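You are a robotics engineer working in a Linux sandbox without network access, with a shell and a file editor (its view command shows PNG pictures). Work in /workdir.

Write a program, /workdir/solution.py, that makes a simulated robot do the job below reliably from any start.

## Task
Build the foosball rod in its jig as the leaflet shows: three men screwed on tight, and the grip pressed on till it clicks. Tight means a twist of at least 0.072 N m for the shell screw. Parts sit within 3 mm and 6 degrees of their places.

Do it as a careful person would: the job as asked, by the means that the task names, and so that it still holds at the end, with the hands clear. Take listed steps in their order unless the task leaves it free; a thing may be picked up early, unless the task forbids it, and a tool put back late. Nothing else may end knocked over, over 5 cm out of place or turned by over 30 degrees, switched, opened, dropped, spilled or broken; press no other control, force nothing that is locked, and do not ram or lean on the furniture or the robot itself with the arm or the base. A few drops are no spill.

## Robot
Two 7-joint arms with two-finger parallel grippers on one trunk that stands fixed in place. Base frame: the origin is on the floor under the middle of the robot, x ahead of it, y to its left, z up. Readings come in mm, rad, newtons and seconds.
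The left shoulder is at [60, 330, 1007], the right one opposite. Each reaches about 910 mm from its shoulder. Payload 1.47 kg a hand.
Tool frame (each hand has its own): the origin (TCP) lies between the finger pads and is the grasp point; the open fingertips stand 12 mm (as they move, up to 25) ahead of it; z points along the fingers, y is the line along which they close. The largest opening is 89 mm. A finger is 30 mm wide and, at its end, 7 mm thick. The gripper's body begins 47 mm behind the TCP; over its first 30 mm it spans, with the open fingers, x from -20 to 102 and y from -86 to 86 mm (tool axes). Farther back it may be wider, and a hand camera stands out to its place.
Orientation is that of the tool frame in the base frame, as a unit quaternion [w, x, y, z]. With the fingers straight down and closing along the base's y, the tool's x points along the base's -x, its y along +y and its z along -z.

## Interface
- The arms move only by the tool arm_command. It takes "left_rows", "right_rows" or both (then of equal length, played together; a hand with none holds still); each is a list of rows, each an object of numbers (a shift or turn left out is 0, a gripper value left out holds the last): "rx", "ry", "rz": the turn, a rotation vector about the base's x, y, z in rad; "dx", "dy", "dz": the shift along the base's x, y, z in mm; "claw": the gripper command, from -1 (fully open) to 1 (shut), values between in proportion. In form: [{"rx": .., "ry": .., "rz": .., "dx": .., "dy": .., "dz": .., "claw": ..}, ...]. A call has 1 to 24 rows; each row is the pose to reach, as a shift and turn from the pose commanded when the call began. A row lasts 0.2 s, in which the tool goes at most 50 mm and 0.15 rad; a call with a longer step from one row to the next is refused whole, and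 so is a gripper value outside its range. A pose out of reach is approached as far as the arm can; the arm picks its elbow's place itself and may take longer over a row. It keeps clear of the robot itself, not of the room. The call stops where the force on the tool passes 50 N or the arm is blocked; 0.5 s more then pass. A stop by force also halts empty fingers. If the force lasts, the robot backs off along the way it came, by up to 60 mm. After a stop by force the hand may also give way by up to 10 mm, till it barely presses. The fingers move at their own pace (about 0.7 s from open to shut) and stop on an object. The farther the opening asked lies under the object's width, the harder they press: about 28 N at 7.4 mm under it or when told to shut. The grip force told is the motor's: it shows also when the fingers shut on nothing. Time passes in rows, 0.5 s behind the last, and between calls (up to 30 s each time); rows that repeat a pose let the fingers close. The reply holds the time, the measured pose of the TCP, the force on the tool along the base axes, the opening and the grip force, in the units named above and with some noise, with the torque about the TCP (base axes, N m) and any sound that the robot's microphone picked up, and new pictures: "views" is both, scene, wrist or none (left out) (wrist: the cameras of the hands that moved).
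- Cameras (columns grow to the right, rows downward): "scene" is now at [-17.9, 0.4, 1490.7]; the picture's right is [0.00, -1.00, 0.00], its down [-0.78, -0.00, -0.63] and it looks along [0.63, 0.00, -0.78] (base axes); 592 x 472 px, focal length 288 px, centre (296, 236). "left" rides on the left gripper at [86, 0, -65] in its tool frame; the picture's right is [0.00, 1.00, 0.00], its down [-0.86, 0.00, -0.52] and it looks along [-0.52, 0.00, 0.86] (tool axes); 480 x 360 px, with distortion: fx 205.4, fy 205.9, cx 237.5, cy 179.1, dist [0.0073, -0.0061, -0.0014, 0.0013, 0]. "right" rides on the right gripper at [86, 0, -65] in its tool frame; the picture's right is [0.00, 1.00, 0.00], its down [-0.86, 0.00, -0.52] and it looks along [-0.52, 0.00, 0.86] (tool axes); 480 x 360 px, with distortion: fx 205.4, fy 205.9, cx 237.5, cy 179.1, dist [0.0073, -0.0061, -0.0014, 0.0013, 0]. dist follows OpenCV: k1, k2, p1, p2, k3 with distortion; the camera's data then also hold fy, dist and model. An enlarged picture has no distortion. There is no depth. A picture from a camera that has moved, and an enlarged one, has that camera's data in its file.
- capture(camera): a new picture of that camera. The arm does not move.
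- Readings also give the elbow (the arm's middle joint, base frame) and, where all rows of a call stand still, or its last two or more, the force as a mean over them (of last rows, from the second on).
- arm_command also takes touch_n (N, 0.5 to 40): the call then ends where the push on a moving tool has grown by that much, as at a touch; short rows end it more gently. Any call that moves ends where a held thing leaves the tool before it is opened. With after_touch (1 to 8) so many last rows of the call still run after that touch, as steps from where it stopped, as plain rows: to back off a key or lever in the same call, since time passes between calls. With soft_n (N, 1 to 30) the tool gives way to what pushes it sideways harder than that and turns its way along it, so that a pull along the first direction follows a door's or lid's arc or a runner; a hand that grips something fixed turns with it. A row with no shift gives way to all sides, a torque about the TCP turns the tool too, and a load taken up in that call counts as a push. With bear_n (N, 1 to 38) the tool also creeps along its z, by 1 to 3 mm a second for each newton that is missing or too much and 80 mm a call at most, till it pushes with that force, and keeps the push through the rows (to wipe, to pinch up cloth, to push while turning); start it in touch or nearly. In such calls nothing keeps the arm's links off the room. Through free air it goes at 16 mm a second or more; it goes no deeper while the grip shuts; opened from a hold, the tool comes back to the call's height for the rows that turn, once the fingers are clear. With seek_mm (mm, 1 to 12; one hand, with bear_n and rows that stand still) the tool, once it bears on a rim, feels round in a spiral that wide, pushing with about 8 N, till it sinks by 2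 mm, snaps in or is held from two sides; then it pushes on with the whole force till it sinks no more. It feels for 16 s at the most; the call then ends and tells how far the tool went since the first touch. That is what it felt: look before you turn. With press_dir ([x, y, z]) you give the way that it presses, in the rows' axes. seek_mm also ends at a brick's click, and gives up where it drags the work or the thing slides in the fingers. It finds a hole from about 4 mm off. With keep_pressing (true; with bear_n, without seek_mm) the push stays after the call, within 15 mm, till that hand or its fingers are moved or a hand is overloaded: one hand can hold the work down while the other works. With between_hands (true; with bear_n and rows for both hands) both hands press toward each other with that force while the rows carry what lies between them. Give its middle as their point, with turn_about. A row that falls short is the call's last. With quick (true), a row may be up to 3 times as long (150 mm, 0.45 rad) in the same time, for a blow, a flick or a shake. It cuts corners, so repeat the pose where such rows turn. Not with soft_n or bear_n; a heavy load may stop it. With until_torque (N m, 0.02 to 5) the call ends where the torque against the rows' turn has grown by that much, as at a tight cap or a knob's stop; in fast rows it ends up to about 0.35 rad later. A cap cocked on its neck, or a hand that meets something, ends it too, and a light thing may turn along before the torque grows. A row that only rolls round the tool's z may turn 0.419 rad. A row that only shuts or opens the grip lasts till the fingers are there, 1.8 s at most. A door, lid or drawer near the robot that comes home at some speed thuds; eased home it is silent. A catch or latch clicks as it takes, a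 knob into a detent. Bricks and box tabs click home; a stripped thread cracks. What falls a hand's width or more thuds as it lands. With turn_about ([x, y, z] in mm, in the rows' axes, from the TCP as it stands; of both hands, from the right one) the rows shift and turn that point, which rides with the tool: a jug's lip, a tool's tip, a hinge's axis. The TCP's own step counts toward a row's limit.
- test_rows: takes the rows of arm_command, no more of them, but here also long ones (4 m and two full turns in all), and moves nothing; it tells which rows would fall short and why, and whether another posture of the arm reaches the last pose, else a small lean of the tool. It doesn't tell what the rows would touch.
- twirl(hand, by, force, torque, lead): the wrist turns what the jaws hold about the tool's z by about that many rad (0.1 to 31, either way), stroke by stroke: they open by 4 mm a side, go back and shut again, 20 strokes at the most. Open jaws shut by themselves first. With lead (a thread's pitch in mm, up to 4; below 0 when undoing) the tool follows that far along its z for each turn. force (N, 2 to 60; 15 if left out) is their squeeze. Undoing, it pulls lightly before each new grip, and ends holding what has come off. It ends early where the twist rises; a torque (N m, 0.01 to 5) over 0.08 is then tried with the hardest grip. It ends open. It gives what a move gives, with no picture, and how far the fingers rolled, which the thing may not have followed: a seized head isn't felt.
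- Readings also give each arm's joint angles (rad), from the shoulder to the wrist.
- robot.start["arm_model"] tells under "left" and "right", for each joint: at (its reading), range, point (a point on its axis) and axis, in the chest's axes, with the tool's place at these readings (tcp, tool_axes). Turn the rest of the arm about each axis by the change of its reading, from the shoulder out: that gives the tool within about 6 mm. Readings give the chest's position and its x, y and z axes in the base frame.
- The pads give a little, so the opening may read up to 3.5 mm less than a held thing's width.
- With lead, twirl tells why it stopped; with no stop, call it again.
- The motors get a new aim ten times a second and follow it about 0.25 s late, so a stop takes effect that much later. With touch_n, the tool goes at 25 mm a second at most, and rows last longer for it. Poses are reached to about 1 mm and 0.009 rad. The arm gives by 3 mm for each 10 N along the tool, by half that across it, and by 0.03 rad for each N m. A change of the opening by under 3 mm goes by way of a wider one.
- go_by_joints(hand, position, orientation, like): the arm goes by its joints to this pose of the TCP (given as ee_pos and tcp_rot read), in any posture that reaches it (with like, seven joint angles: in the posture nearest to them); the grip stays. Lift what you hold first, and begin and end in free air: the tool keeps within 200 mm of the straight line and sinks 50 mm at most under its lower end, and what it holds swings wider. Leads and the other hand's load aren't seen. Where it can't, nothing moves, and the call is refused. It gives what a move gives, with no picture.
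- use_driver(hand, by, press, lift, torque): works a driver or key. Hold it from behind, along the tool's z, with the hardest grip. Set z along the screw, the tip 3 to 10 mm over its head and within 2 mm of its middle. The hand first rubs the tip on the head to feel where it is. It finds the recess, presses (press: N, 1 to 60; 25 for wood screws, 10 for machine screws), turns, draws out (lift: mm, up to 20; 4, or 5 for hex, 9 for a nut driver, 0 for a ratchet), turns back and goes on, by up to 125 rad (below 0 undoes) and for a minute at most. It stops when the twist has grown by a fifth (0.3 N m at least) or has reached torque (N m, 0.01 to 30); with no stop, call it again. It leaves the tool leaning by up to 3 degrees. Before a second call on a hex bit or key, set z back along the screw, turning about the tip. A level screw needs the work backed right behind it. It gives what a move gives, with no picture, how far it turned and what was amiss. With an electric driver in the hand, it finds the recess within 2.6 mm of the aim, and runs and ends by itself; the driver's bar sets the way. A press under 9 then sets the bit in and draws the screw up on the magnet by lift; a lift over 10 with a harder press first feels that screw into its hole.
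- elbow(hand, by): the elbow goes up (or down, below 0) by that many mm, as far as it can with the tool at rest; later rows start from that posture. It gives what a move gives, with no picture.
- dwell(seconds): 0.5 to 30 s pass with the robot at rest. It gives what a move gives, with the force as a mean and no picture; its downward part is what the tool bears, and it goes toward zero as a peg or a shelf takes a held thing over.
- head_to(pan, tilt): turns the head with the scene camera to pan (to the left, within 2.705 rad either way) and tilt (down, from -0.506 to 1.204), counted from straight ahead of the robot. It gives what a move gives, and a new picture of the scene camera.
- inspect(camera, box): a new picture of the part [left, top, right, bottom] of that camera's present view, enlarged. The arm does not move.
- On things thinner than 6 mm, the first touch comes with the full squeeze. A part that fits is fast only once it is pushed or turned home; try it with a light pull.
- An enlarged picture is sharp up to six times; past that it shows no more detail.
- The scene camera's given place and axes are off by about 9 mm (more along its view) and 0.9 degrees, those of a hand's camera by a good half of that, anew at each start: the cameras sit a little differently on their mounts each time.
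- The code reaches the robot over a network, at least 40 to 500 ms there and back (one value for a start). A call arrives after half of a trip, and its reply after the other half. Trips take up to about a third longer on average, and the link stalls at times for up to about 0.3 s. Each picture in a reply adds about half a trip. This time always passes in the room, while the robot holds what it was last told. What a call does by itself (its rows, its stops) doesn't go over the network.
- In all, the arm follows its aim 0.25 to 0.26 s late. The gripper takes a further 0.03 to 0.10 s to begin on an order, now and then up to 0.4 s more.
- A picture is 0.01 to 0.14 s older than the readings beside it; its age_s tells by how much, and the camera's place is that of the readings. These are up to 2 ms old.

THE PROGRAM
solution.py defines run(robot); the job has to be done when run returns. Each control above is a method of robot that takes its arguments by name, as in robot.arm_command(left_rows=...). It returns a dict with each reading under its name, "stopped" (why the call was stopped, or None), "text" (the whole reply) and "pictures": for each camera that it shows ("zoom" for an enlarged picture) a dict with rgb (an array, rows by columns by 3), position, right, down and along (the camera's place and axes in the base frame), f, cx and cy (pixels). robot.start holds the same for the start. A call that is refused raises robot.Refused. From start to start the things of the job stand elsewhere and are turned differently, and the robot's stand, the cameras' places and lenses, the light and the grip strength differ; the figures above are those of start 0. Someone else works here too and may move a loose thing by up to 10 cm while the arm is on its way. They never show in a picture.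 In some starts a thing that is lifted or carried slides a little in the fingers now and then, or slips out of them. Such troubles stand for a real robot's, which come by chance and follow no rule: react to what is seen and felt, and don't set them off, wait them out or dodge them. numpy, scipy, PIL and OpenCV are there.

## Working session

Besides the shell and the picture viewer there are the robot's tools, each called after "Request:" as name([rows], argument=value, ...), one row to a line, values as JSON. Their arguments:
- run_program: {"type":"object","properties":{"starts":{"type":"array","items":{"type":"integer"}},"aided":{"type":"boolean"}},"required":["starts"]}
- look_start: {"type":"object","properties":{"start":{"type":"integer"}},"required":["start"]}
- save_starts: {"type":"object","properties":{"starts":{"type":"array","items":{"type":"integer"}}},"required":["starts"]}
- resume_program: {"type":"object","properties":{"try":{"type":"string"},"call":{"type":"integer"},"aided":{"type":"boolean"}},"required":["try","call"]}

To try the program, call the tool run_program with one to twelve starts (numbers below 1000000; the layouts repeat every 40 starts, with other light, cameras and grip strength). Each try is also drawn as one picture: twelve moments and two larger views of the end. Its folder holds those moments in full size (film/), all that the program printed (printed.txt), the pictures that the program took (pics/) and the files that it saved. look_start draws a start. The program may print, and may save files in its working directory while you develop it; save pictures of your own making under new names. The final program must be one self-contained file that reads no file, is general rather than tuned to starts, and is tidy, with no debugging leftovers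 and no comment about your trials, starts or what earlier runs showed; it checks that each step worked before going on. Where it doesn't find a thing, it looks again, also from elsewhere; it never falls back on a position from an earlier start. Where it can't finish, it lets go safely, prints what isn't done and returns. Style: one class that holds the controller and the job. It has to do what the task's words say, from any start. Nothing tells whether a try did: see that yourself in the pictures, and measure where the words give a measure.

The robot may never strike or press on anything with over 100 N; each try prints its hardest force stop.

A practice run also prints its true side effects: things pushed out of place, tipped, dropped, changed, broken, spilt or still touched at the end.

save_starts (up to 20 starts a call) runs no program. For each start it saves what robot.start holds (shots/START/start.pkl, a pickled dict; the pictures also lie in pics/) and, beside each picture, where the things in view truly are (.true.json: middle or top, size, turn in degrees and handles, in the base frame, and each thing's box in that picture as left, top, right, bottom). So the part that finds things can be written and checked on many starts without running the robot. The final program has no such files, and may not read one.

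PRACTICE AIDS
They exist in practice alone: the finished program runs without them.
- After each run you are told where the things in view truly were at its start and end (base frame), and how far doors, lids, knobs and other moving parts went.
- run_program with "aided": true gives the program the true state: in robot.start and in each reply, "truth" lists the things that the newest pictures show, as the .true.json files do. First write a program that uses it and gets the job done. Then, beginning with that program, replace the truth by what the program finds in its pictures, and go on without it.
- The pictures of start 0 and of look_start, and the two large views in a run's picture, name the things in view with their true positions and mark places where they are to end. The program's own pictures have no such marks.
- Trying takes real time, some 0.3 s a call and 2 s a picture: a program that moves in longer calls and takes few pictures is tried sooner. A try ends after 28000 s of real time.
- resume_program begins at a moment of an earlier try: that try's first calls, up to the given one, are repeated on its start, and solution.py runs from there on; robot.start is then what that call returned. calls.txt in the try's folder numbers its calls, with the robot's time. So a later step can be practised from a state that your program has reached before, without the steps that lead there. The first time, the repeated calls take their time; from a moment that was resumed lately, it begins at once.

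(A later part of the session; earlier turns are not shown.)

View /workdir/dev/m.png

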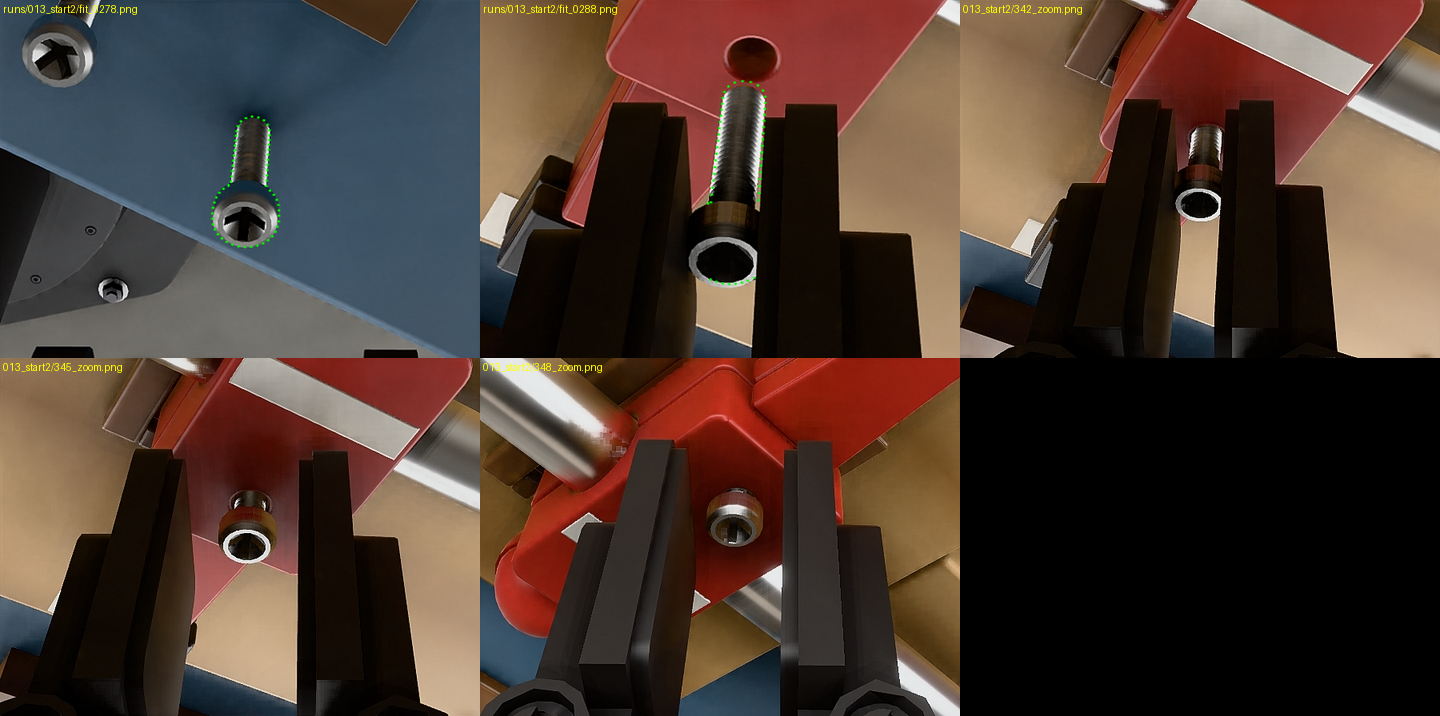

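```bash
cd /workdir; ls; ls dev; wc -l dev/*.py; cat dev/mk.sh; cat dev/p1_geo.py
```

```text
dev
pics
runs
shots
solution.py
start0
a1.py
a2.py
a3.py
a4.py
a5.py
a6.py
a7.py
a8.py
base.py
cal26.pkl
devwrap.py
e1.py
e2.py
e3.py
geo.py
lay.py
lg.py
m.png
m1.png
mk.sh
mont.py
off.py
p1_geo.py
p2_models.py
p3_core.py
p4_job.py
r1.py
s1.py
s2.py
s3.py
s4.py
s5.py
s6.py
t1.py
t2.py
t3.py
x1.py
x2.py
x3.py
    5 dev/a1.py
   44 dev/a2.py
   54 dev/a3.py
    9 dev/a4.py
    8 dev/a5.py
    5 dev/a6.py
   10 dev/a7.py
   14 dev/a8.py
  102 dev/base.py
   46 dev/devwrap.py
   18 dev/e1.py
   41 dev/e2.py
   27 dev/e3.py
   69 dev/geo.py
    2 dev/lay.py
   13 dev/lg.py
   15 dev/mont.py
   12 dev/off.py
  324 dev/p1_geo.py
  373 dev/p2_models.py
  339 dev/p3_core.py
  255 dev/p4_job.py
   10 dev/r1.py
   12 dev/s1.py
   16 dev/s2.py
   17 dev/s3.py
   16 dev/s4.py
    7 dev/s5.py
   16 dev/s6.py
   33 dev/t1.py
   17 dev/t2.py
   17 dev/t3.py
   11 dev/x1.py
   17 dev/x2.py
   28 dev/x3.py
 2002 total
#!/bin/bash
cd /workdir/dev; cat p1_geo.py <(echo; echo) p2_models.py p3_core.py $( [ -f p4_job.py ] && echo p4_job.py ) devwrap.py $1 > ../solution.py; python3 -c "import ast;ast.parse(open('/workdir/solution.py').read())"
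"""Builds the foosball rod: back shells, rod, front shells, screws, grip.

Lengths are in mm, angles in rad. A pose is a 4 x 4 matrix in the base frame.
"""
from itertools import product
from types import SimpleNamespace as Record

import cv2
import numpy as np
from scipy.optimize import least_squares
from scipy.spatial import ConvexHull, cKDTree
from scipy.spatial.transform import Rotation

# ------------------------------------------------------------------ geometry

UP = np.array([0.0, 0.0, 1.0])


def turn(vector):
    return Rotation.from_rotvec(vector).as_matrix()


def turn_vector(matrix):
    return Rotation.from_matrix(matrix).as_rotvec()


def pose(position=(0, 0, 0), rotation=np.eye(3)):
    matrix = np.eye(4)
    matrix[:3, :3], matrix[:3, 3] = rotation, position
    return matrix


def flat(position, yaw):
    return pose(position, turn(UP * yaw))


def shifted(matrix, shift):
    return pose(matrix[:3, 3] + shift, matrix[:3, :3])


def inverse(matrix):
    return pose(-matrix[:3, :3].T @ matrix[:3, 3], matrix[:3, :3].T)


def apply(matrix, points):
    return np.asarray(points, float) @ matrix[:3, :3].T + matrix[:3, 3]


def yaw_of(matrix):
    return np.arctan2(matrix[1, 0], matrix[0, 0])


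def unit(vector):
    return np.asarray(vector, float) / max(np.linalg.norm(vector), 1e-9)


def wrap(angle):
    return (angle + np.pi) % (2 * np.pi) - np.pi


def swing(a, b):
    """The smallest turn, as a vector, that takes direction a to direction b."""
    axis = np.cross(a, b)
    return unit(axis) * np.arctan2(np.linalg.norm(axis), np.dot(a, b))


def tool_axes(heading, lean=(0, 0, 0)):
    """Fingers down, the camera's side toward heading, then leaned by a turn."""
    return turn(lean) @ turn(UP * heading) @ np.diag([1.0, -1.0, -1.0])


def heading_and_lean(rotation):
    lean = swing(-UP, rotation[:3, 2])
    return yaw_of(turn(-lean) @ rotation[:3, :3]), lean


def gap(a, b):
    """How far two poses lie apart; a turn counts as at an arm of 100 mm."""
    return np.linalg.norm(np.r_[a[:3, 3] - b[:3, 3], 100 * turn_vector(a[:3, :3] @ b[:3, :3].T)])


def corners(x, y, z):
    return np.array([(a, b, c) for a in x for b in y for c in z], float)


def ring(radius, count=16, phase=0.0):
    angles = phase + np.arange(count) * 2 * np.pi / count
    return radius * np.c_[np.cos(angles), np.sin(angles)]


def lathe(profile, count=16, phase=0.0):
    """Points of a body round the x axis, from pairs of (x, radius)."""
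    return np.vstack([np.c_[np.full(count, x), ring(r, count, phase)] for x, r in profile])


# ------------------------------------------------------------------- cameras

def make_view(picture, mount_error=np.zeros(6)):
    """A picture with its camera, the camera's mounting error taken out."""
    axes = np.array([picture["right"], picture["down"], picture["along"]]).T
    axes = Rotation.from_matrix(axes).as_matrix()
    return Record(
        picture=picture, rgb=picture["rgb"], hidden=[],
        position=np.array(picture["position"], float) + axes @ mount_error[:3],
        axes=axes @ turn(mount_error[3:]),
        f=np.array([picture["f"], picture.get("fy", picture["f"])]),
        centre=np.array([picture["cx"], picture["cy"]]) - 0.5,
        dist=np.array(picture.get("dist", np.zeros(5)), float))


def distortion(view, xy):
    k1, k2, p1, p2, _ = view.dist
    x, y = xy[..., 0], xy[..., 1]
    r2 = np.minimum(x * x + y * y, 3.0)
    radial = k1 * r2 + k2 * r2 * r2
    return np.stack([x * radial + 2 * p1 * x * y + p2 * (r2 + 2 * x * x),
                     y * radial + p1 * (r2 + 2 * y * y) + 2 * p2 * x * y], -1)


def project(view, points):
    local = (np.asarray(points, float) - view.position) @ view.axes
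    xy = local[..., :2] / np.maximum(local[..., 2:], 1.0)
    if view.dist.any():
        xy = xy + distortion(view, xy)
    return xy * view.f + view.centre


def ray(view, pixel):
    seen = xy = (np.asarray(pixel, float) - view.centre) / view.f
    for _ in range(3):
        xy = seen - distortion(view, xy)
    return np.concatenate([xy, np.ones_like(xy[..., :1])], -1) @ view.axes.T


def at_height(view, pixel, z):
    direction = ray(view, pixel)
    return view.position + direction * ((z - view.position[2]) / direction[..., 2:])


def in_picture(view, pixels, margin=2):
    size = np.array(view.rgb.shape[1::-1])
    return np.all((pixels >= margin) & (pixels <= size - 1 - margin), -1)


def pixels_per_mm(view, point):
    return view.f[0] / max((np.asarray(point) - view.position) @ view.axes[:, 2], 1.0)


def sample(image, pixels):
    pixels = np.clip(pixels, -1e4, 1e4).astype(np.float32)
    return cv2.remap(image, pixels[..., 0], pixels[..., 1], cv2.INTER_LINEAR,
                     borderMode=cv2.BORDER_REPLICATE)


def plan_grid(frame, half, step):
    """Points on a frame's xy plane: x grows with the columns, y with the rows."""
    x, y = (np.arange(-round(h / step), round(h / step) + 1) * step for h in half)
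    x, y = np.meshgrid(x, y)
    return apply(frame, np.stack([x, y, np.zeros_like(x)], -1))


def plan_picture(views, grid):
    """The views' colours on a grid of points, and where any view sees them."""
    colours = np.zeros(grid.shape, np.float32)
    seen = np.zeros(grid.shape[:2], bool)
    for view in views:
        pixels = project(view, grid)
        shown = in_picture(view, pixels, 0) & ~seen
        if view.hidden:
            shown &= sample(silhouette(view, view.hidden), pixels) == 0
        colours[shown] = sample(view.rgb, pixels)[shown]
        seen |= shown
    return colours, seen


def silhouette(view, bodies):
    """The pixels that convex bodies cover."""
    mask = np.zeros(view.rgb.shape[:2], np.uint8)
    for body in bodies:
        hull = cv2.convexHull(np.round(np.clip(project(view, body), -2e4, 2e4) * 8).astype(np.int32))
        cv2.fillConvexPoly(mask, hull, 255, shift=3)
    return mask


def redness(rgb):
    """High on the red plastic, also under glare; near zero on wood, steel and table."""
    rgb = rgb.astype(np.float32)
    return rgb[..., 0] - 2 * rgb[..., 1] + rgb[..., 2]


def colours_of(rgb):
    return 60 * np.log(rgb.astype(np.float32) + 30)


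def whiteness(rgb):
    """High on steel and paper, low on all that is coloured or dark; on a logarithmic scale."""
    return 60 * np.log(rgb.min(-1).astype(np.float32) + 15)


def peak_offset(before, at, after):
    return 0.5 * (before - after) / np.minimum(before - 2 * at + after, -1e-6)


# --------------------------------------------------------------- outline fit

def edge_points(solid, pixels, spacing):
    """Points along a closed chain of corners, with their outward normals."""
    points, normals = [], []
    middle = pixels.mean(0)
    for i in range(len(solid)):
        j = (i + 1) % len(solid)
        along = pixels[j] - pixels[i]
        length = np.linalg.norm(along)
        if length < 0.3 * spacing:
            continue
        normal = np.array([along[1], -along[0]]) / length
        normal *= np.sign(normal @ (pixels[i] - middle))
        count = int(min(max(1, round(length / spacing)), 80))
        share = (np.arange(count)[:, None] + 0.5) / count
        points.append(solid[i] + share * (solid[j] - solid[i]))
        normals.append(np.tile(normal, (count, 1)))
    if not points:
        return np.zeros((0, 3)), np.zeros((0, 2))
    return np.vstack(points), np.vstack(normals)


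def depth_inside(hull, pixels):
    """How far each pixel lies inside a convex polygon (below 0 outside)."""
    along = np.roll(hull, -1, 0) - hull
    normals = np.c_[along[:, 1], -along[:, 0]]
    normals /= np.maximum(np.linalg.norm(normals, axis=1, keepdims=True), 1e-9)
    normals *= np.sign(((hull - hull.mean(0)) * normals).sum(1, keepdims=True))
    return ((hull * normals).sum(1) - pixels @ normals.T).min(1)


def outline(view, model, place):
    """The model's visible border points (its own frame) and their normals in the picture."""
    scale = pixels_per_mm(view, place[:3, 3])
    spacing = max(model.spacing * scale, 2.0)
    hulls = []
    for part in model.parts + model.covers:
        pixels = project(view, apply(place, part))
        order = cv2.convexHull(pixels.astype(np.float32), returnPoints=False)[:, 0]
        hulls.append((part[order], pixels[order]))
    points, normals = [], []
    for i, (solid, hull) in enumerate(hulls[:len(model.parts)]):
        found, normal = edge_points(solid, hull, spacing)
        pixels = project(view, apply(place, found))
        keep = model.real(found)
        for j, (_, other) in enumerate(hulls):
            if j != i and len(other) > 2:
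                keep &= depth_inside(other, pixels + normal * 0.8 * scale) < -0.3 * scale
        points.append(found[keep])
        normals.append(normal[keep])
    for mark in model.marks:
        if (view.position - apply(place, mark[0])) @ place[:3, 2] > 0:
            found, normal = edge_points(mark, project(view, apply(place, mark)), spacing / 2)
            points.append(found)
            normals.append(-normal)
    points, normals = np.vstack(points), np.vstack(normals)
    pixels = project(view, apply(place, points))
    keep = in_picture(view, pixels, 3)
    if view.hidden and len(points):
        keep &= sample(silhouette(view, view.hidden), pixels[None])[0] == 0
    return points[keep], normals[keep]


def find_edges(image, pixels, normals, reach, least):
    """Along each normal: the offset of the steepest fall of the image, and whether it is clear."""
    steps = np.arange(-int(reach) - 2, int(reach) + 3, dtype=float)
    profiles = sample(image, pixels[:, None] + steps[None, :, None] * normals[:, None])
    fall = (profiles[:, :-2] - profiles[:, 2:]).reshape(len(pixels), len(steps) - 2, -1)
    fall = fall[..., 0] if fall.shape[2] == 1 else np.linalg.norm(fall, axis=2)
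    steps = steps[1:-1]
    best = 1 + np.argmax((fall * (1 - 0.4 * np.abs(steps) / steps[-1]))[:, 1:-1], 1)
    before, at, after = (fall[np.arange(len(best)), best + k] for k in (-1, 0, 1))
    clear = (at > least) & (at >= 0.9 * np.maximum(before, after))
    return steps[best] + np.clip(peak_offset(before, at, after), -1, 1), clear


def fit_outline(views, model, guess, freedom, reaches=(4, 2, 1, 0.7)):
    """Fits a model's pose to its borders in the views.

    freedom is the guess's uncertainty along and about the model's own axes.
    Gives the pose and the share of the border that was found where it belongs.
    """
    images = [cv2.GaussianBlur(model.channel(view.rgb), (0, 0), 1.0) for view in views]
    freedom, change = np.asarray(freedom, float), np.zeros(6)

    def placed(values):
        return guess @ pose(values[:3] * freedom[:3], turn(values[3:] * freedom[3:]))

    share = 0.0
    for reach in reaches:
        place, matches, total = placed(change), [], 0
        for view, image in zip(views, images):
            points, normals = outline(view, model, place)
            if not len(points):
                continue
            scale = pixels_per_mm(view, place[:3, 3])
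            pixels = project(view, apply(place, points))
            offsets, clear = find_edges(image, pixels, normals, max(reach * scale, 2), model.contrast)
            targets = pixels + offsets[:, None] * normals
            matches.append((view, points[clear], normals[clear], targets[clear], scale))
            total += len(points)
        if sum(len(match[1]) for match in matches) < 10:
            return place, 0.0

        def misses(values):
            return np.concatenate([
                ((project(view, apply(placed(values), points)) - targets) * normals).sum(1) / scale
                for view, points, normals, targets, scale in matches])

        for _ in range(4):
            miss = misses(change)
            slope = np.array([(misses(change + 1e-3 * e) - miss) / 1e-3 for e in np.eye(6)]).T
            weight = 1 / (1 + (miss / (0.25 * reach)) ** 2) / 0.4 ** 2
            change -= np.linalg.solve(slope.T @ (slope * weight[:, None]) + np.eye(6),
                                      slope.T @ (miss * weight) + change)
        grain = max(1 / match[4] for match in matches)
        share = np.sum(np.abs(misses(change)) < 0.4 + 0.5 * grain) / total
    return placed(change), share
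```

```bash
cd /workdir; cat dev/p2_models.py
```

```text
# ------------------------------------------------------- the jig and its parts
# The jig's frame: the origin is on the plate under the rod's axis, at the
# middle nest; x points from the men's feet to their heads, y to the rod's stop.

USUAL_HEIGHT = 760.0  # of the plate above the floor; only a first guess for the search
PLATE_THICK = 18.0
NESTS = (-190.0, 0.0, 190.0)
LABELS = np.array([(-87.0, y, 0.0) for y in NESTS])
LABEL_SIZE = (11.0, 26.0)
STOP_FACE = 451.4
SHELL_THICK = 12.4
HOLE = np.array([-19.0, 0.0, SHELL_THICK])
ROD_LENGTH, ROD_RADIUS = 900.0, 8.0
ROD_ON_REST = np.array([121.0, 0.0, 2.0])
GRIP_LENGTH, GRIP_WIDTH = 110.0, 31.0
SCREW_LENGTH, HEAD_HEIGHT, HEAD_RADIUS, SHANK_RADIUS = 26.0, 4.0, 4.5, 2.5
TABLE = ((-213.0, 330.0), (-625.0, 625.0))
PLATE = ((-94.0, 56.0), (-245.0, 245.0))
FIXTURES = [  # x range, y range, top
    (*PLATE, 0.0),
    ((-25, 25), (245, 470), 0.0),
    ((-25, 25), (451, 470), 30.0),
    ((106, 136), (-284, 284), -10.0),
    ((100, 142), (256, 284), 6.0),
    ((100, 142), (-284, -256), 6.0),
    ((-164, -132), (72, 198), -4.0),
] + [((-36, 28), (y + a, y + b), 3.5) for y in NESTS for a, b in ((-23.5, -16.5), (16.5, 23.5))]


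def half_man(side):
    """The convex pieces of a shell: torso, head, legs and the black foot.

    The origin is on the rod's axis, x points to the head, z from back to front.
    """
    rim = []
    for inset, z in ((0.0, 0.0), (0.0, SHELL_THICK - 0.5), (0.5, SHELL_THICK)):
        for x, y, radius, quarter in ((18.0, 11.05, 5.0, 0), (-27.0, 13.05, 3.0, 1)):
            for angle in (quarter + np.linspace(0, 1, 4)) * np.pi / 2:
                a, b = x + (radius - inset) * np.cos(angle), y + (radius - inset) * np.sin(angle)
                rim += [(a, b, z), (a, -b, z)]
    head = np.vstack([np.c_[ring(11.1 * np.cos(a), 24) + (32.4, 0), np.full(24, 10.5 * np.sin(a))]
                      for a in np.linspace(0, 1.4, 7)])
    legs = np.vstack([corners([-30], (-10.1, 10.1), (0, 5.3)), corners([-62], (-7.6, 7.6), (0, 5.3))])
    foot = corners((-77, -62), (-11, 11), (0, 6.5))
    return [part * (1, 1, side) for part in (np.array(rim), head, legs, foot)]


def make_model(parts, covers=(), marks=(), real=None, channel=redness, contrast=7.0, spacing=1.5):
    """parts give the outline, covers only hide it, marks are light patches on the upper face."""
    return Record(parts=list(parts), covers=list(covers), marks=list(marks), channel=channel,
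                  contrast=contrast, spacing=spacing,
                  real=real or (lambda points: np.ones(len(points), bool)))


def off_groove(points):
    return (np.abs(points[:, 0]) > 9.5) | (np.abs(points[:, 2]) > 9.5)


def filled(points, step=3.0):
    """A cloud that covers the surface of a convex body."""
    hull = ConvexHull(points)
    cloud = []
    for a, b, c in points[hull.simplices]:
        count = int(max(np.linalg.norm(b - a), np.linalg.norm(c - a), np.linalg.norm(c - b)) / step) + 1
        i, j = np.nonzero(np.add.outer(np.arange(count + 1), np.arange(count + 1)) <= count)
        cloud.append(a + np.outer(i / count, b - a) + np.outer(j / count, c - a))
    cloud = np.vstack(cloud)
    return cloud[np.unique(np.round(cloud / step * 1.5), axis=0, return_index=True)[1]]


FRONT, BACK = half_man(1), half_man(-1)
STRIPE = np.array([(x, y, SHELL_THICK + 0.1) for x, y in ((0.9, -14.6), (8.1, -14.6), (8.1, 14.6), (0.9, 14.6))])
PEG = np.vstack([np.c_[ring(2.5, 8) + (16, 0), np.full(8, z)] for z in (0, 6)])
OCTAGON = GRIP_WIDTH / 2 / np.cos(np.pi / 8)
GRIP = lathe([(-55, OCTAGON - 2), (-53, OCTAGON), (53, OCTAGON), (55, OCTAGON - 2)], 8, np.pi / 8)
SCREW_HEAD = lathe([(22, HEAD_RADIUS), (24.7, HEAD_RADIUS), (26, 3.4)])
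SCREW_SHANK = lathe([(0, 2.0), (0.6, SHANK_RADIUS), (22, SHANK_RADIUS)])
ROD = lathe([(-450, ROD_RADIUS), (450, ROD_RADIUS)], 12)
BUMPER = lathe([(415, 11.5), (440, 11.5)], 24)
BODIES = {"back": BACK + [PEG], "front": FRONT, "grip": [GRIP], "screw": [SCREW_HEAD, SCREW_SHANK],
          "rod": [ROD, BUMPER]}
CLOUDS = {kind: np.vstack([filled(part, 6.0 if kind == "rod" else 3.0) for part in parts])
          for kind, parts in BODIES.items()}
FIXTURE_BODIES = [corners(x, y, (-PLATE_THICK, top)) for x, y, top in FIXTURES]
FIXTURE_CLOUD = np.vstack([filled(body, 5.0) for body in FIXTURE_BODIES])
LEAFLET = np.array([(x, y, z) for x, z in ((0, 0), (145, 0), (145, 268)) for y in (-213, 213)], float)
LEAFLET_CLOUD = filled(LEAFLET, 9.0)
MODELS = {
    "back": make_model(BACK[:3], [BACK[3], PEG], real=off_groove),
    "front": make_model(FRONT[:3], [FRONT[3]], [STRIPE], real=off_groove),
    "grip": make_model([GRIP]),
    "screw": make_model([SCREW_HEAD, SCREW_SHANK], channel=whiteness, contrast=8.0, spacing=0.8),
}
MODELS["bumper"] = make_model([BUMPER, lathe([(440, ROD_RADIUS), (449, ROD_RADIUS), (450, 7)], 24)],
                              [lathe([(300, ROD_RADIUS), (415, ROD_RADIUS)], 24)], channel=colours_of, contrast=6.0)
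STANDING = turn((0, -np.pi / 2, 0))
LYING = pose((0, 0, 0), turn((0, -0.09, 0)))
RESTING_HEIGHT = {"back": SHELL_THICK, "front": 0.0, "grip": GRIP_WIDTH / 2}


def middle_of(thing):
    return apply(thing.pose, CLOUDS[thing.kind].mean(0))


def is_standing(place):
    return place[2, 0] > 0.9


# ------------------------------------------------------------------- the robot

HANDS = ("left", "right")
SIDE = {"left": 1.0, "right": -1.0}
CAMERAS = HANDS + ("scene",)
SHOULDER = {hand: np.array([60.0, 330.0 * SIDE[hand], 1007.0]) for hand in HANDS}
PARKING = {hand: np.array([300.0, 560.0 * SIDE[hand], 1060.0]) for hand in HANDS}
FULL_OPENING = 89.0
SWING_SAG = 50.0
FINGER_MARGIN = np.array([[-1.0], [1.0]])
WRIST_BACK, WRIST_ASIDE, ARM_REACH = 247.0, 76.0, 637.0


def make_row(start, goal, opening=None):
    values = np.r_[goal[:3, 3] - start[:3, 3], turn_vector(goal[:3, :3] @ start[:3, :3].T)]
    row = dict(zip(("dx", "dy", "dz", "rx", "ry", "rz"), values.tolist()))
    if opening is not None:
        row["claw"] = float(1 - 2 * opening / FULL_OPENING)
    return row


def finger_reach(opening):
    """How far the fingertips stand ahead of the TCP."""
    return np.interp(opening, [0, 16, 32, 45, 60, 75, 89], [24.6, 25.3, 24.8, 23.7, 21.3, 17.5, 12.4])


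def finger_boxes(opening):
    """Low and high corners of the boxes that hold the fingers, in the tool's frame."""
    tip, inner = finger_reach(opening), opening / 2
    boxes = []
    for width, thick, start, end in ((15, 7, 0, 38), (9, 13, 8, 38), (12, 24, 34, 75)):
        for side in (-1, 1):
            y = sorted((side * inner, side * (inner + thick)))
            boxes.append(((-width, y[0], tip - end), (width, y[1], tip - start)))
    return np.array(boxes, float)


def hand_boxes(opening):
    body = [((-22, -60, -80), (22, 60, -40)), ((-45, -45, -260), (45, 45, -75)),
            ((20, -45, -110), (110, 45, -47))]
    return np.concatenate([finger_boxes(opening), body])


def box_corners(box):
    return corners(*np.transpose(box))


def box_clearance(boxes, points):
    """The least distance from the points to the boxes; below 0 where one is inside."""
    if not len(points):
        return 99.0
    beyond = np.maximum(boxes[:, None, 0] - points, points - boxes[:, None, 1])
    return float((np.linalg.norm(np.maximum(beyond, 0), axis=2) + np.minimum(beyond.max(2), 0)).min())


# ---------------------------------------------------------------- recognition

def find_label(view, frame, window, step):
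    """The pixel at the middle of the FOOT label that lies near the frame's origin, or None."""
    half = np.array(LABEL_SIZE) / 2
    size, rim = np.round(2 * half[::-1] / step).astype(int), int(round(1.5 / step))
    pattern = np.zeros(size + 2 * rim, np.float32)
    pattern[rim:-rim, rim:-rim] = 1
    matches = []
    for height in np.arange(-(window // 8), window // 8 + 1) * 6:
        grid = plan_grid(shifted(frame, UP * height), half + window + 3, step)
        colours, seen = plan_picture([view], grid)
        white = cv2.morphologyEx(colours.min(2), cv2.MORPH_CLOSE, np.ones((rim * 3 // 4 * 2 + 1,) * 2, np.uint8))
        _, score, _, (column, row) = cv2.minMaxLoc(cv2.matchTemplate(white, pattern, cv2.TM_CCOEFF_NORMED))
        if seen[row:row + pattern.shape[0], column:column + pattern.shape[1]].all():
            matches.append((score, grid[0, 0], white, column + rim, row + rim))
    if not matches or max(match[0] for match in matches) < 0.65:
        return None
    _, origin, white, column, row = max(matches, key=lambda match: match[0])

    def edge(profile, guess):
        """Where the profile falls fastest near the guess."""
        fall = -np.gradient(cv2.GaussianBlur(profile[None], (0, 0), 1.0)[0])
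        low = max(guess - rim + 1, 1)
        k = low + int(np.argmax(fall[low:min(guess + rim - 1, len(fall) - 1)]))
        return step * (k + np.clip(peak_offset(*fall[k - 1:k + 2]), -1, 1))

    # The label's near edge is not used: the plate's bright rim runs beside it.
    x = edge(white[row + rim // 2:row + size[0] - rim // 2].mean(0), column + size[1]) - half[0]
    along = white[:, column + rim:column + size[1] - rim].mean(1)
    first, last = edge(-along, row), edge(along, row + size[0])
    if abs(last - first - LABEL_SIZE[1]) > 1.0 + 1.5 / pixels_per_mm(view, frame[:3, 3]):
        return None
    return project(view, origin + frame[:3, :3] @ (x, (first + last) / 2, 0))


def turned_patterns(pattern, count, span=2 * np.pi):
    """A square pattern turned about its middle, with each turn's angle."""
    middle = (pattern.shape[0] - 1) / 2
    for angle in (np.arange(count) - count // 2) * span / count:
        matrix = cv2.getRotationMatrix2D((middle, middle), -np.degrees(angle), 1.0)
        yield angle, cv2.warpAffine(pattern, matrix, pattern.shape)


def best_matches(image, pattern, count, span=2 * np.pi):
    """For each pixel the best score of the turned pattern there, and that turn."""
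    best, angles = np.full(image.shape, -np.inf, np.float32), np.zeros(image.shape)
    for angle, turned in turned_patterns(pattern, count, span):
        score = cv2.filter2D(image, -1, turned, borderType=cv2.BORDER_CONSTANT)
        angles[score > best] = angle
        best = np.maximum(best, score)
    return best, angles


def footprint(parts, radius, step, margin, holes=()):
    """A pattern that sums to 1 on the parts' plan and counts a margin round it against it."""
    size = int(radius / step)
    mask = np.zeros((2 * size + 1, 2 * size + 1), np.uint8)
    for value, bodies in ((1, parts), (0, holes)):
        for body in bodies:
            hull = cv2.convexHull(np.round((body[:, :2] / step + size) * 16).astype(np.int32))
            cv2.fillConvexPoly(mask, hull, value, shift=4)
    around = cv2.dilate(mask, np.ones((3, 3), np.uint8), iterations=round(margin / step)) - mask
    return (mask / mask.sum() - 0.5 * around / around.sum()).astype(np.float32)


def find_jig(view, height):
    """A first pose of the jig, from its wooden outline in the scene picture."""
    step = 4.0
    grid = plan_grid(flat((650, 0, height), 0), (500, 900), step)
    colours, _ = plan_picture([view], grid)
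    red, green, blue = np.moveaxis(colours, 2, 0)
    wood = ((green > 1.25 * blue) & (red > green) & (red < 1.7 * green) & (green > 50)).astype(np.float32)
    pattern = footprint([corners(x, y, [0]) for x, y, _ in FIXTURES[:2]], 500, step, 16)
    score, angles = best_matches(wood, pattern, 41, 1.2)
    best = np.unravel_index(np.argmax(score), score.shape)
    return flat(grid[best], angles[best]) if score[best] > 0.45 else None


def has_stripe(views, place):
    points = apply(place, corners((3, 4.5, 6), np.linspace(-10, 10, 6), [SHELL_THICK]))
    beside = apply(place, corners((-9, -6), np.linspace(-10, 10, 6), [SHELL_THICK]))
    stripe, seen = plan_picture(views, points[None])
    face, face_seen = plan_picture(views, beside[None])
    if not (seen.any() and face_seen.any()):
        return False
    return bool(np.median(stripe[seen][:, 1]) > 1.2 * np.median(face[face_seen][:, 1]) + 15
                and np.median(redness(stripe)[seen]) < 0.5 * np.median(redness(face)[face_seen]))


def find_red_parts(views, frame, half, support):
    """The shells and grips that lie round a frame's origin; support gives the height under a point."""
    step = 2.0
    grid = plan_grid(shifted(frame, UP * 8), half, step)
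    colours, _ = plan_picture(views, grid)
    red = np.clip((redness(colours) - 15) / 25, 0, 1) * (colours[..., 1] - colours[..., 2] < 0.22 * colours[..., 0])
    red = red.astype(np.float32)
    guesses = []
    for shape, parts in (("shell", BACK[:3]), ("grip", [GRIP])):
        score, angles = best_matches(red, footprint(parts, 76, step, 8), 36)
        peaks = (score > 0.5) & (score == cv2.dilate(score, np.ones((9, 9), np.uint8)))
        guesses += [(score[i], shape, grid[i], angles[i] + yaw_of(frame)) for i in zip(*np.nonzero(peaks))]
    found = []
    for _, shape, point, yaw in sorted(guesses, key=lambda guess: -guess[0])[:40]:
        body = apply(flat(point, yaw), (-5, 0, 0))
        if any(thing.share > 0.8 and thing.tree.query(body)[0] < 14 for thing in found):
            continue
        showing = [view for view in views if in_picture(view, project(view, point), -20)]
        for kind in ("grip",) if shape == "grip" else ("back", "front"):
            z = support(point) + RESTING_HEIGHT[kind]
            middle = z + (SHELL_THICK / 2 - RESTING_HEIGHT[kind]) * (shape == "shell")
            start = at_height(showing[0], project(showing[0], point), middle) if showing else point
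            place, share = fit_outline(showing, MODELS[kind], flat((*start[:2], z), yaw),
                                       (10, 10, 0.1, 0.001, 0.001, 0.2), (7, 4, 2, 1))
            if share > 0.5 and (kind == "grip" or has_stripe(showing, flat(
                    (*place[:2, 3], support(point)), yaw_of(place))) == (kind == "front")):
                found.append(Record(kind=kind, pose=place, share=share, tree=cKDTree(apply(place, CLOUDS[kind]))))
    things = []
    for thing in sorted(found, key=lambda thing: -thing.share):
        core = apply(thing.pose, [(x, 0, 0) for x in (-40, -20, 0, 20)])
        if all(np.sum(other.tree.query(core)[0] < 16) < 2 for other in things):
            things.append(thing)
    return [Record(kind=thing.kind, pose=thing.pose, share=thing.share, done=False) for thing in things]


def bodies_of(kind, place):
    return [apply(place, body) for body in BODIES[kind]]


def fit_screw(view, blob, floor):
    """The pose of a standing or lying screw that covers a patch of pixels best, and how well."""
    pixels = np.argwhere(blob)[:, ::-1]
    points = at_height(view, pixels, floor + 3)
    axis = np.linalg.svd(points - points.mean(0), full_matrices=False)[2][0]
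    guesses = [(pose(at_height(view, pixels.mean(0), floor + 16) - UP * 16, STANDING),
                (0.01, 1.5, 1.5, 0.001, 0.001, 0.001), 0.08)]
    for way in (axis, -axis):
        lying = flat(points.mean(0) - 14.5 * way - UP * 0.5, np.arctan2(way[1], way[0])) @ LYING
        guesses.append((lying, (2, 2, 0.01, 0.001, 0.001, 0.15), 0.0))
    fits = []
    for guess, freedom, bonus in guesses:
        place, _ = fit_outline([view], MODELS["screw"], guess, freedom, (1.5, 1))
        cover = silhouette(view, bodies_of("screw", place)) > 0
        fits.append((place, np.sum(cover & blob) / np.sum(cover | blob) + bonus))
    return max(fits, key=lambda fit: fit[1])


def find_screws(views, frame, half, support, known):
    """The screws round a frame's origin, the likeliest first; known are the bodies of other things."""
    found = []
    for view in views:
        scale = pixels_per_mm(view, at_height(view, np.array(view.rgb.shape[1::-1]) / 2, frame[2, 3]))
        white = cv2.GaussianBlur(whiteness(view.rgb), (0, 0), 0.5 * scale)
        wide, narrow = (cv2.getStructuringElement(cv2.MORPH_ELLIPSE, (round(radius * scale) * 2 + 1,) * 2)
                        for radius in (7, 2))
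        relief = cv2.morphologyEx(cv2.morphologyEx(white, cv2.MORPH_CLOSE, narrow), cv2.MORPH_TOPHAT, wide)
        bright = (relief > np.maximum(22, 0.5 * cv2.dilate(relief, narrow))).astype(np.uint8)
        bright[silhouette(view, view.hidden + known) > 0] = 0
        _, labels, stats, middles = cv2.connectedComponentsWithStats(bright)
        areas = stats[:, cv2.CC_STAT_AREA] / scale ** 2
        for label in np.nonzero((areas > 30) & (areas < 320))[0]:
            point, blob = at_height(view, middles[label], frame[2, 3] + 10), labels == label
            if np.any(np.abs(apply(inverse(frame), point)[:2]) > half):
                continue
            mask = blob.astype(np.uint8)
            around = cv2.dilate(mask, wide) > cv2.dilate(mask, narrow)
            red, _, blue = view.rgb[blob].mean(0)
            if red < 1.6 * blue and np.percentile(white[around], 80) < np.median(white[blob]) - 25:
                place, share = fit_screw(view, blob, support(point))
                if share > 0.45:
                    found.append(Record(kind="screw", pose=place, share=share, done=False))
    screws = []
    for screw in sorted(found, key=lambda screw: -screw.share):
        if all(np.linalg.norm(middle_of(screw) - middle_of(other)) > 9 for other in screws):
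            screws.append(screw)
    return screws


def off_table(views, grid, size):
    """Where a patch of at least this many cells lacks the table's tint."""
    colours, seen = plan_picture(views, grid)
    tint = np.log((colours[..., 2] + 8) / (colours[..., 0] + 8))
    odd = seen & (tint < 0.4 * np.percentile(tint[seen], 70))
    return cv2.morphologyEx(odd.astype(np.uint8), cv2.MORPH_OPEN, np.ones((size, size), np.uint8)) > 0


def find_leaflet(views, table):
    """The pose of the leaflet's stand behind the rod's rest, from its lower edge, or None."""
    grid = plan_grid(table @ pose((246, 0, 0)), (84, 450), 3.0)
    paper = off_table(views, grid, 7)
    rows = max(np.split(np.arange(len(paper)), np.nonzero(paper.sum(1) < 8)[0]), key=len)[1:]
    if len(rows) < 100:
        return None
    edge = apply(inverse(table), grid[rows, paper[rows].argmax(1)])
    inner = edge[len(edge) // 5:-len(edge) // 5]
    slope, offset = np.polyfit(inner[:, 1], inner[:, 0], 1)
    along = edge[edge[:, 0] < offset + slope * edge[:, 1] + 12, 1]
    half = LEAFLET[:, 1].max() / np.hypot(1, slope)
    y = along.max() - half if slope > 0 else along.min() + half
    return table @ flat((offset + slope * y, y, 0), -np.arctan(slope))


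def find_clutter(views, table, known):
    """Points of whatever else lies on the table, such as the screwdriver."""
    height = 32.0
    grid = plan_grid(table @ pose((*np.mean(TABLE, 1), height / 2)), np.ptp(TABLE, axis=1) / 2 - 12, 3.0)
    margin = corners((-5, 5), (-5, 5), [0])
    grown = [(body[:, None] + margin).reshape(-1, 3) for body in known]
    points = grid[off_table([Record(**{**vars(view), "hidden": grown}) for view in views], grid, 4)]
    return np.vstack([points + UP * z for z in (-height / 4, height / 8, height / 2)])
```

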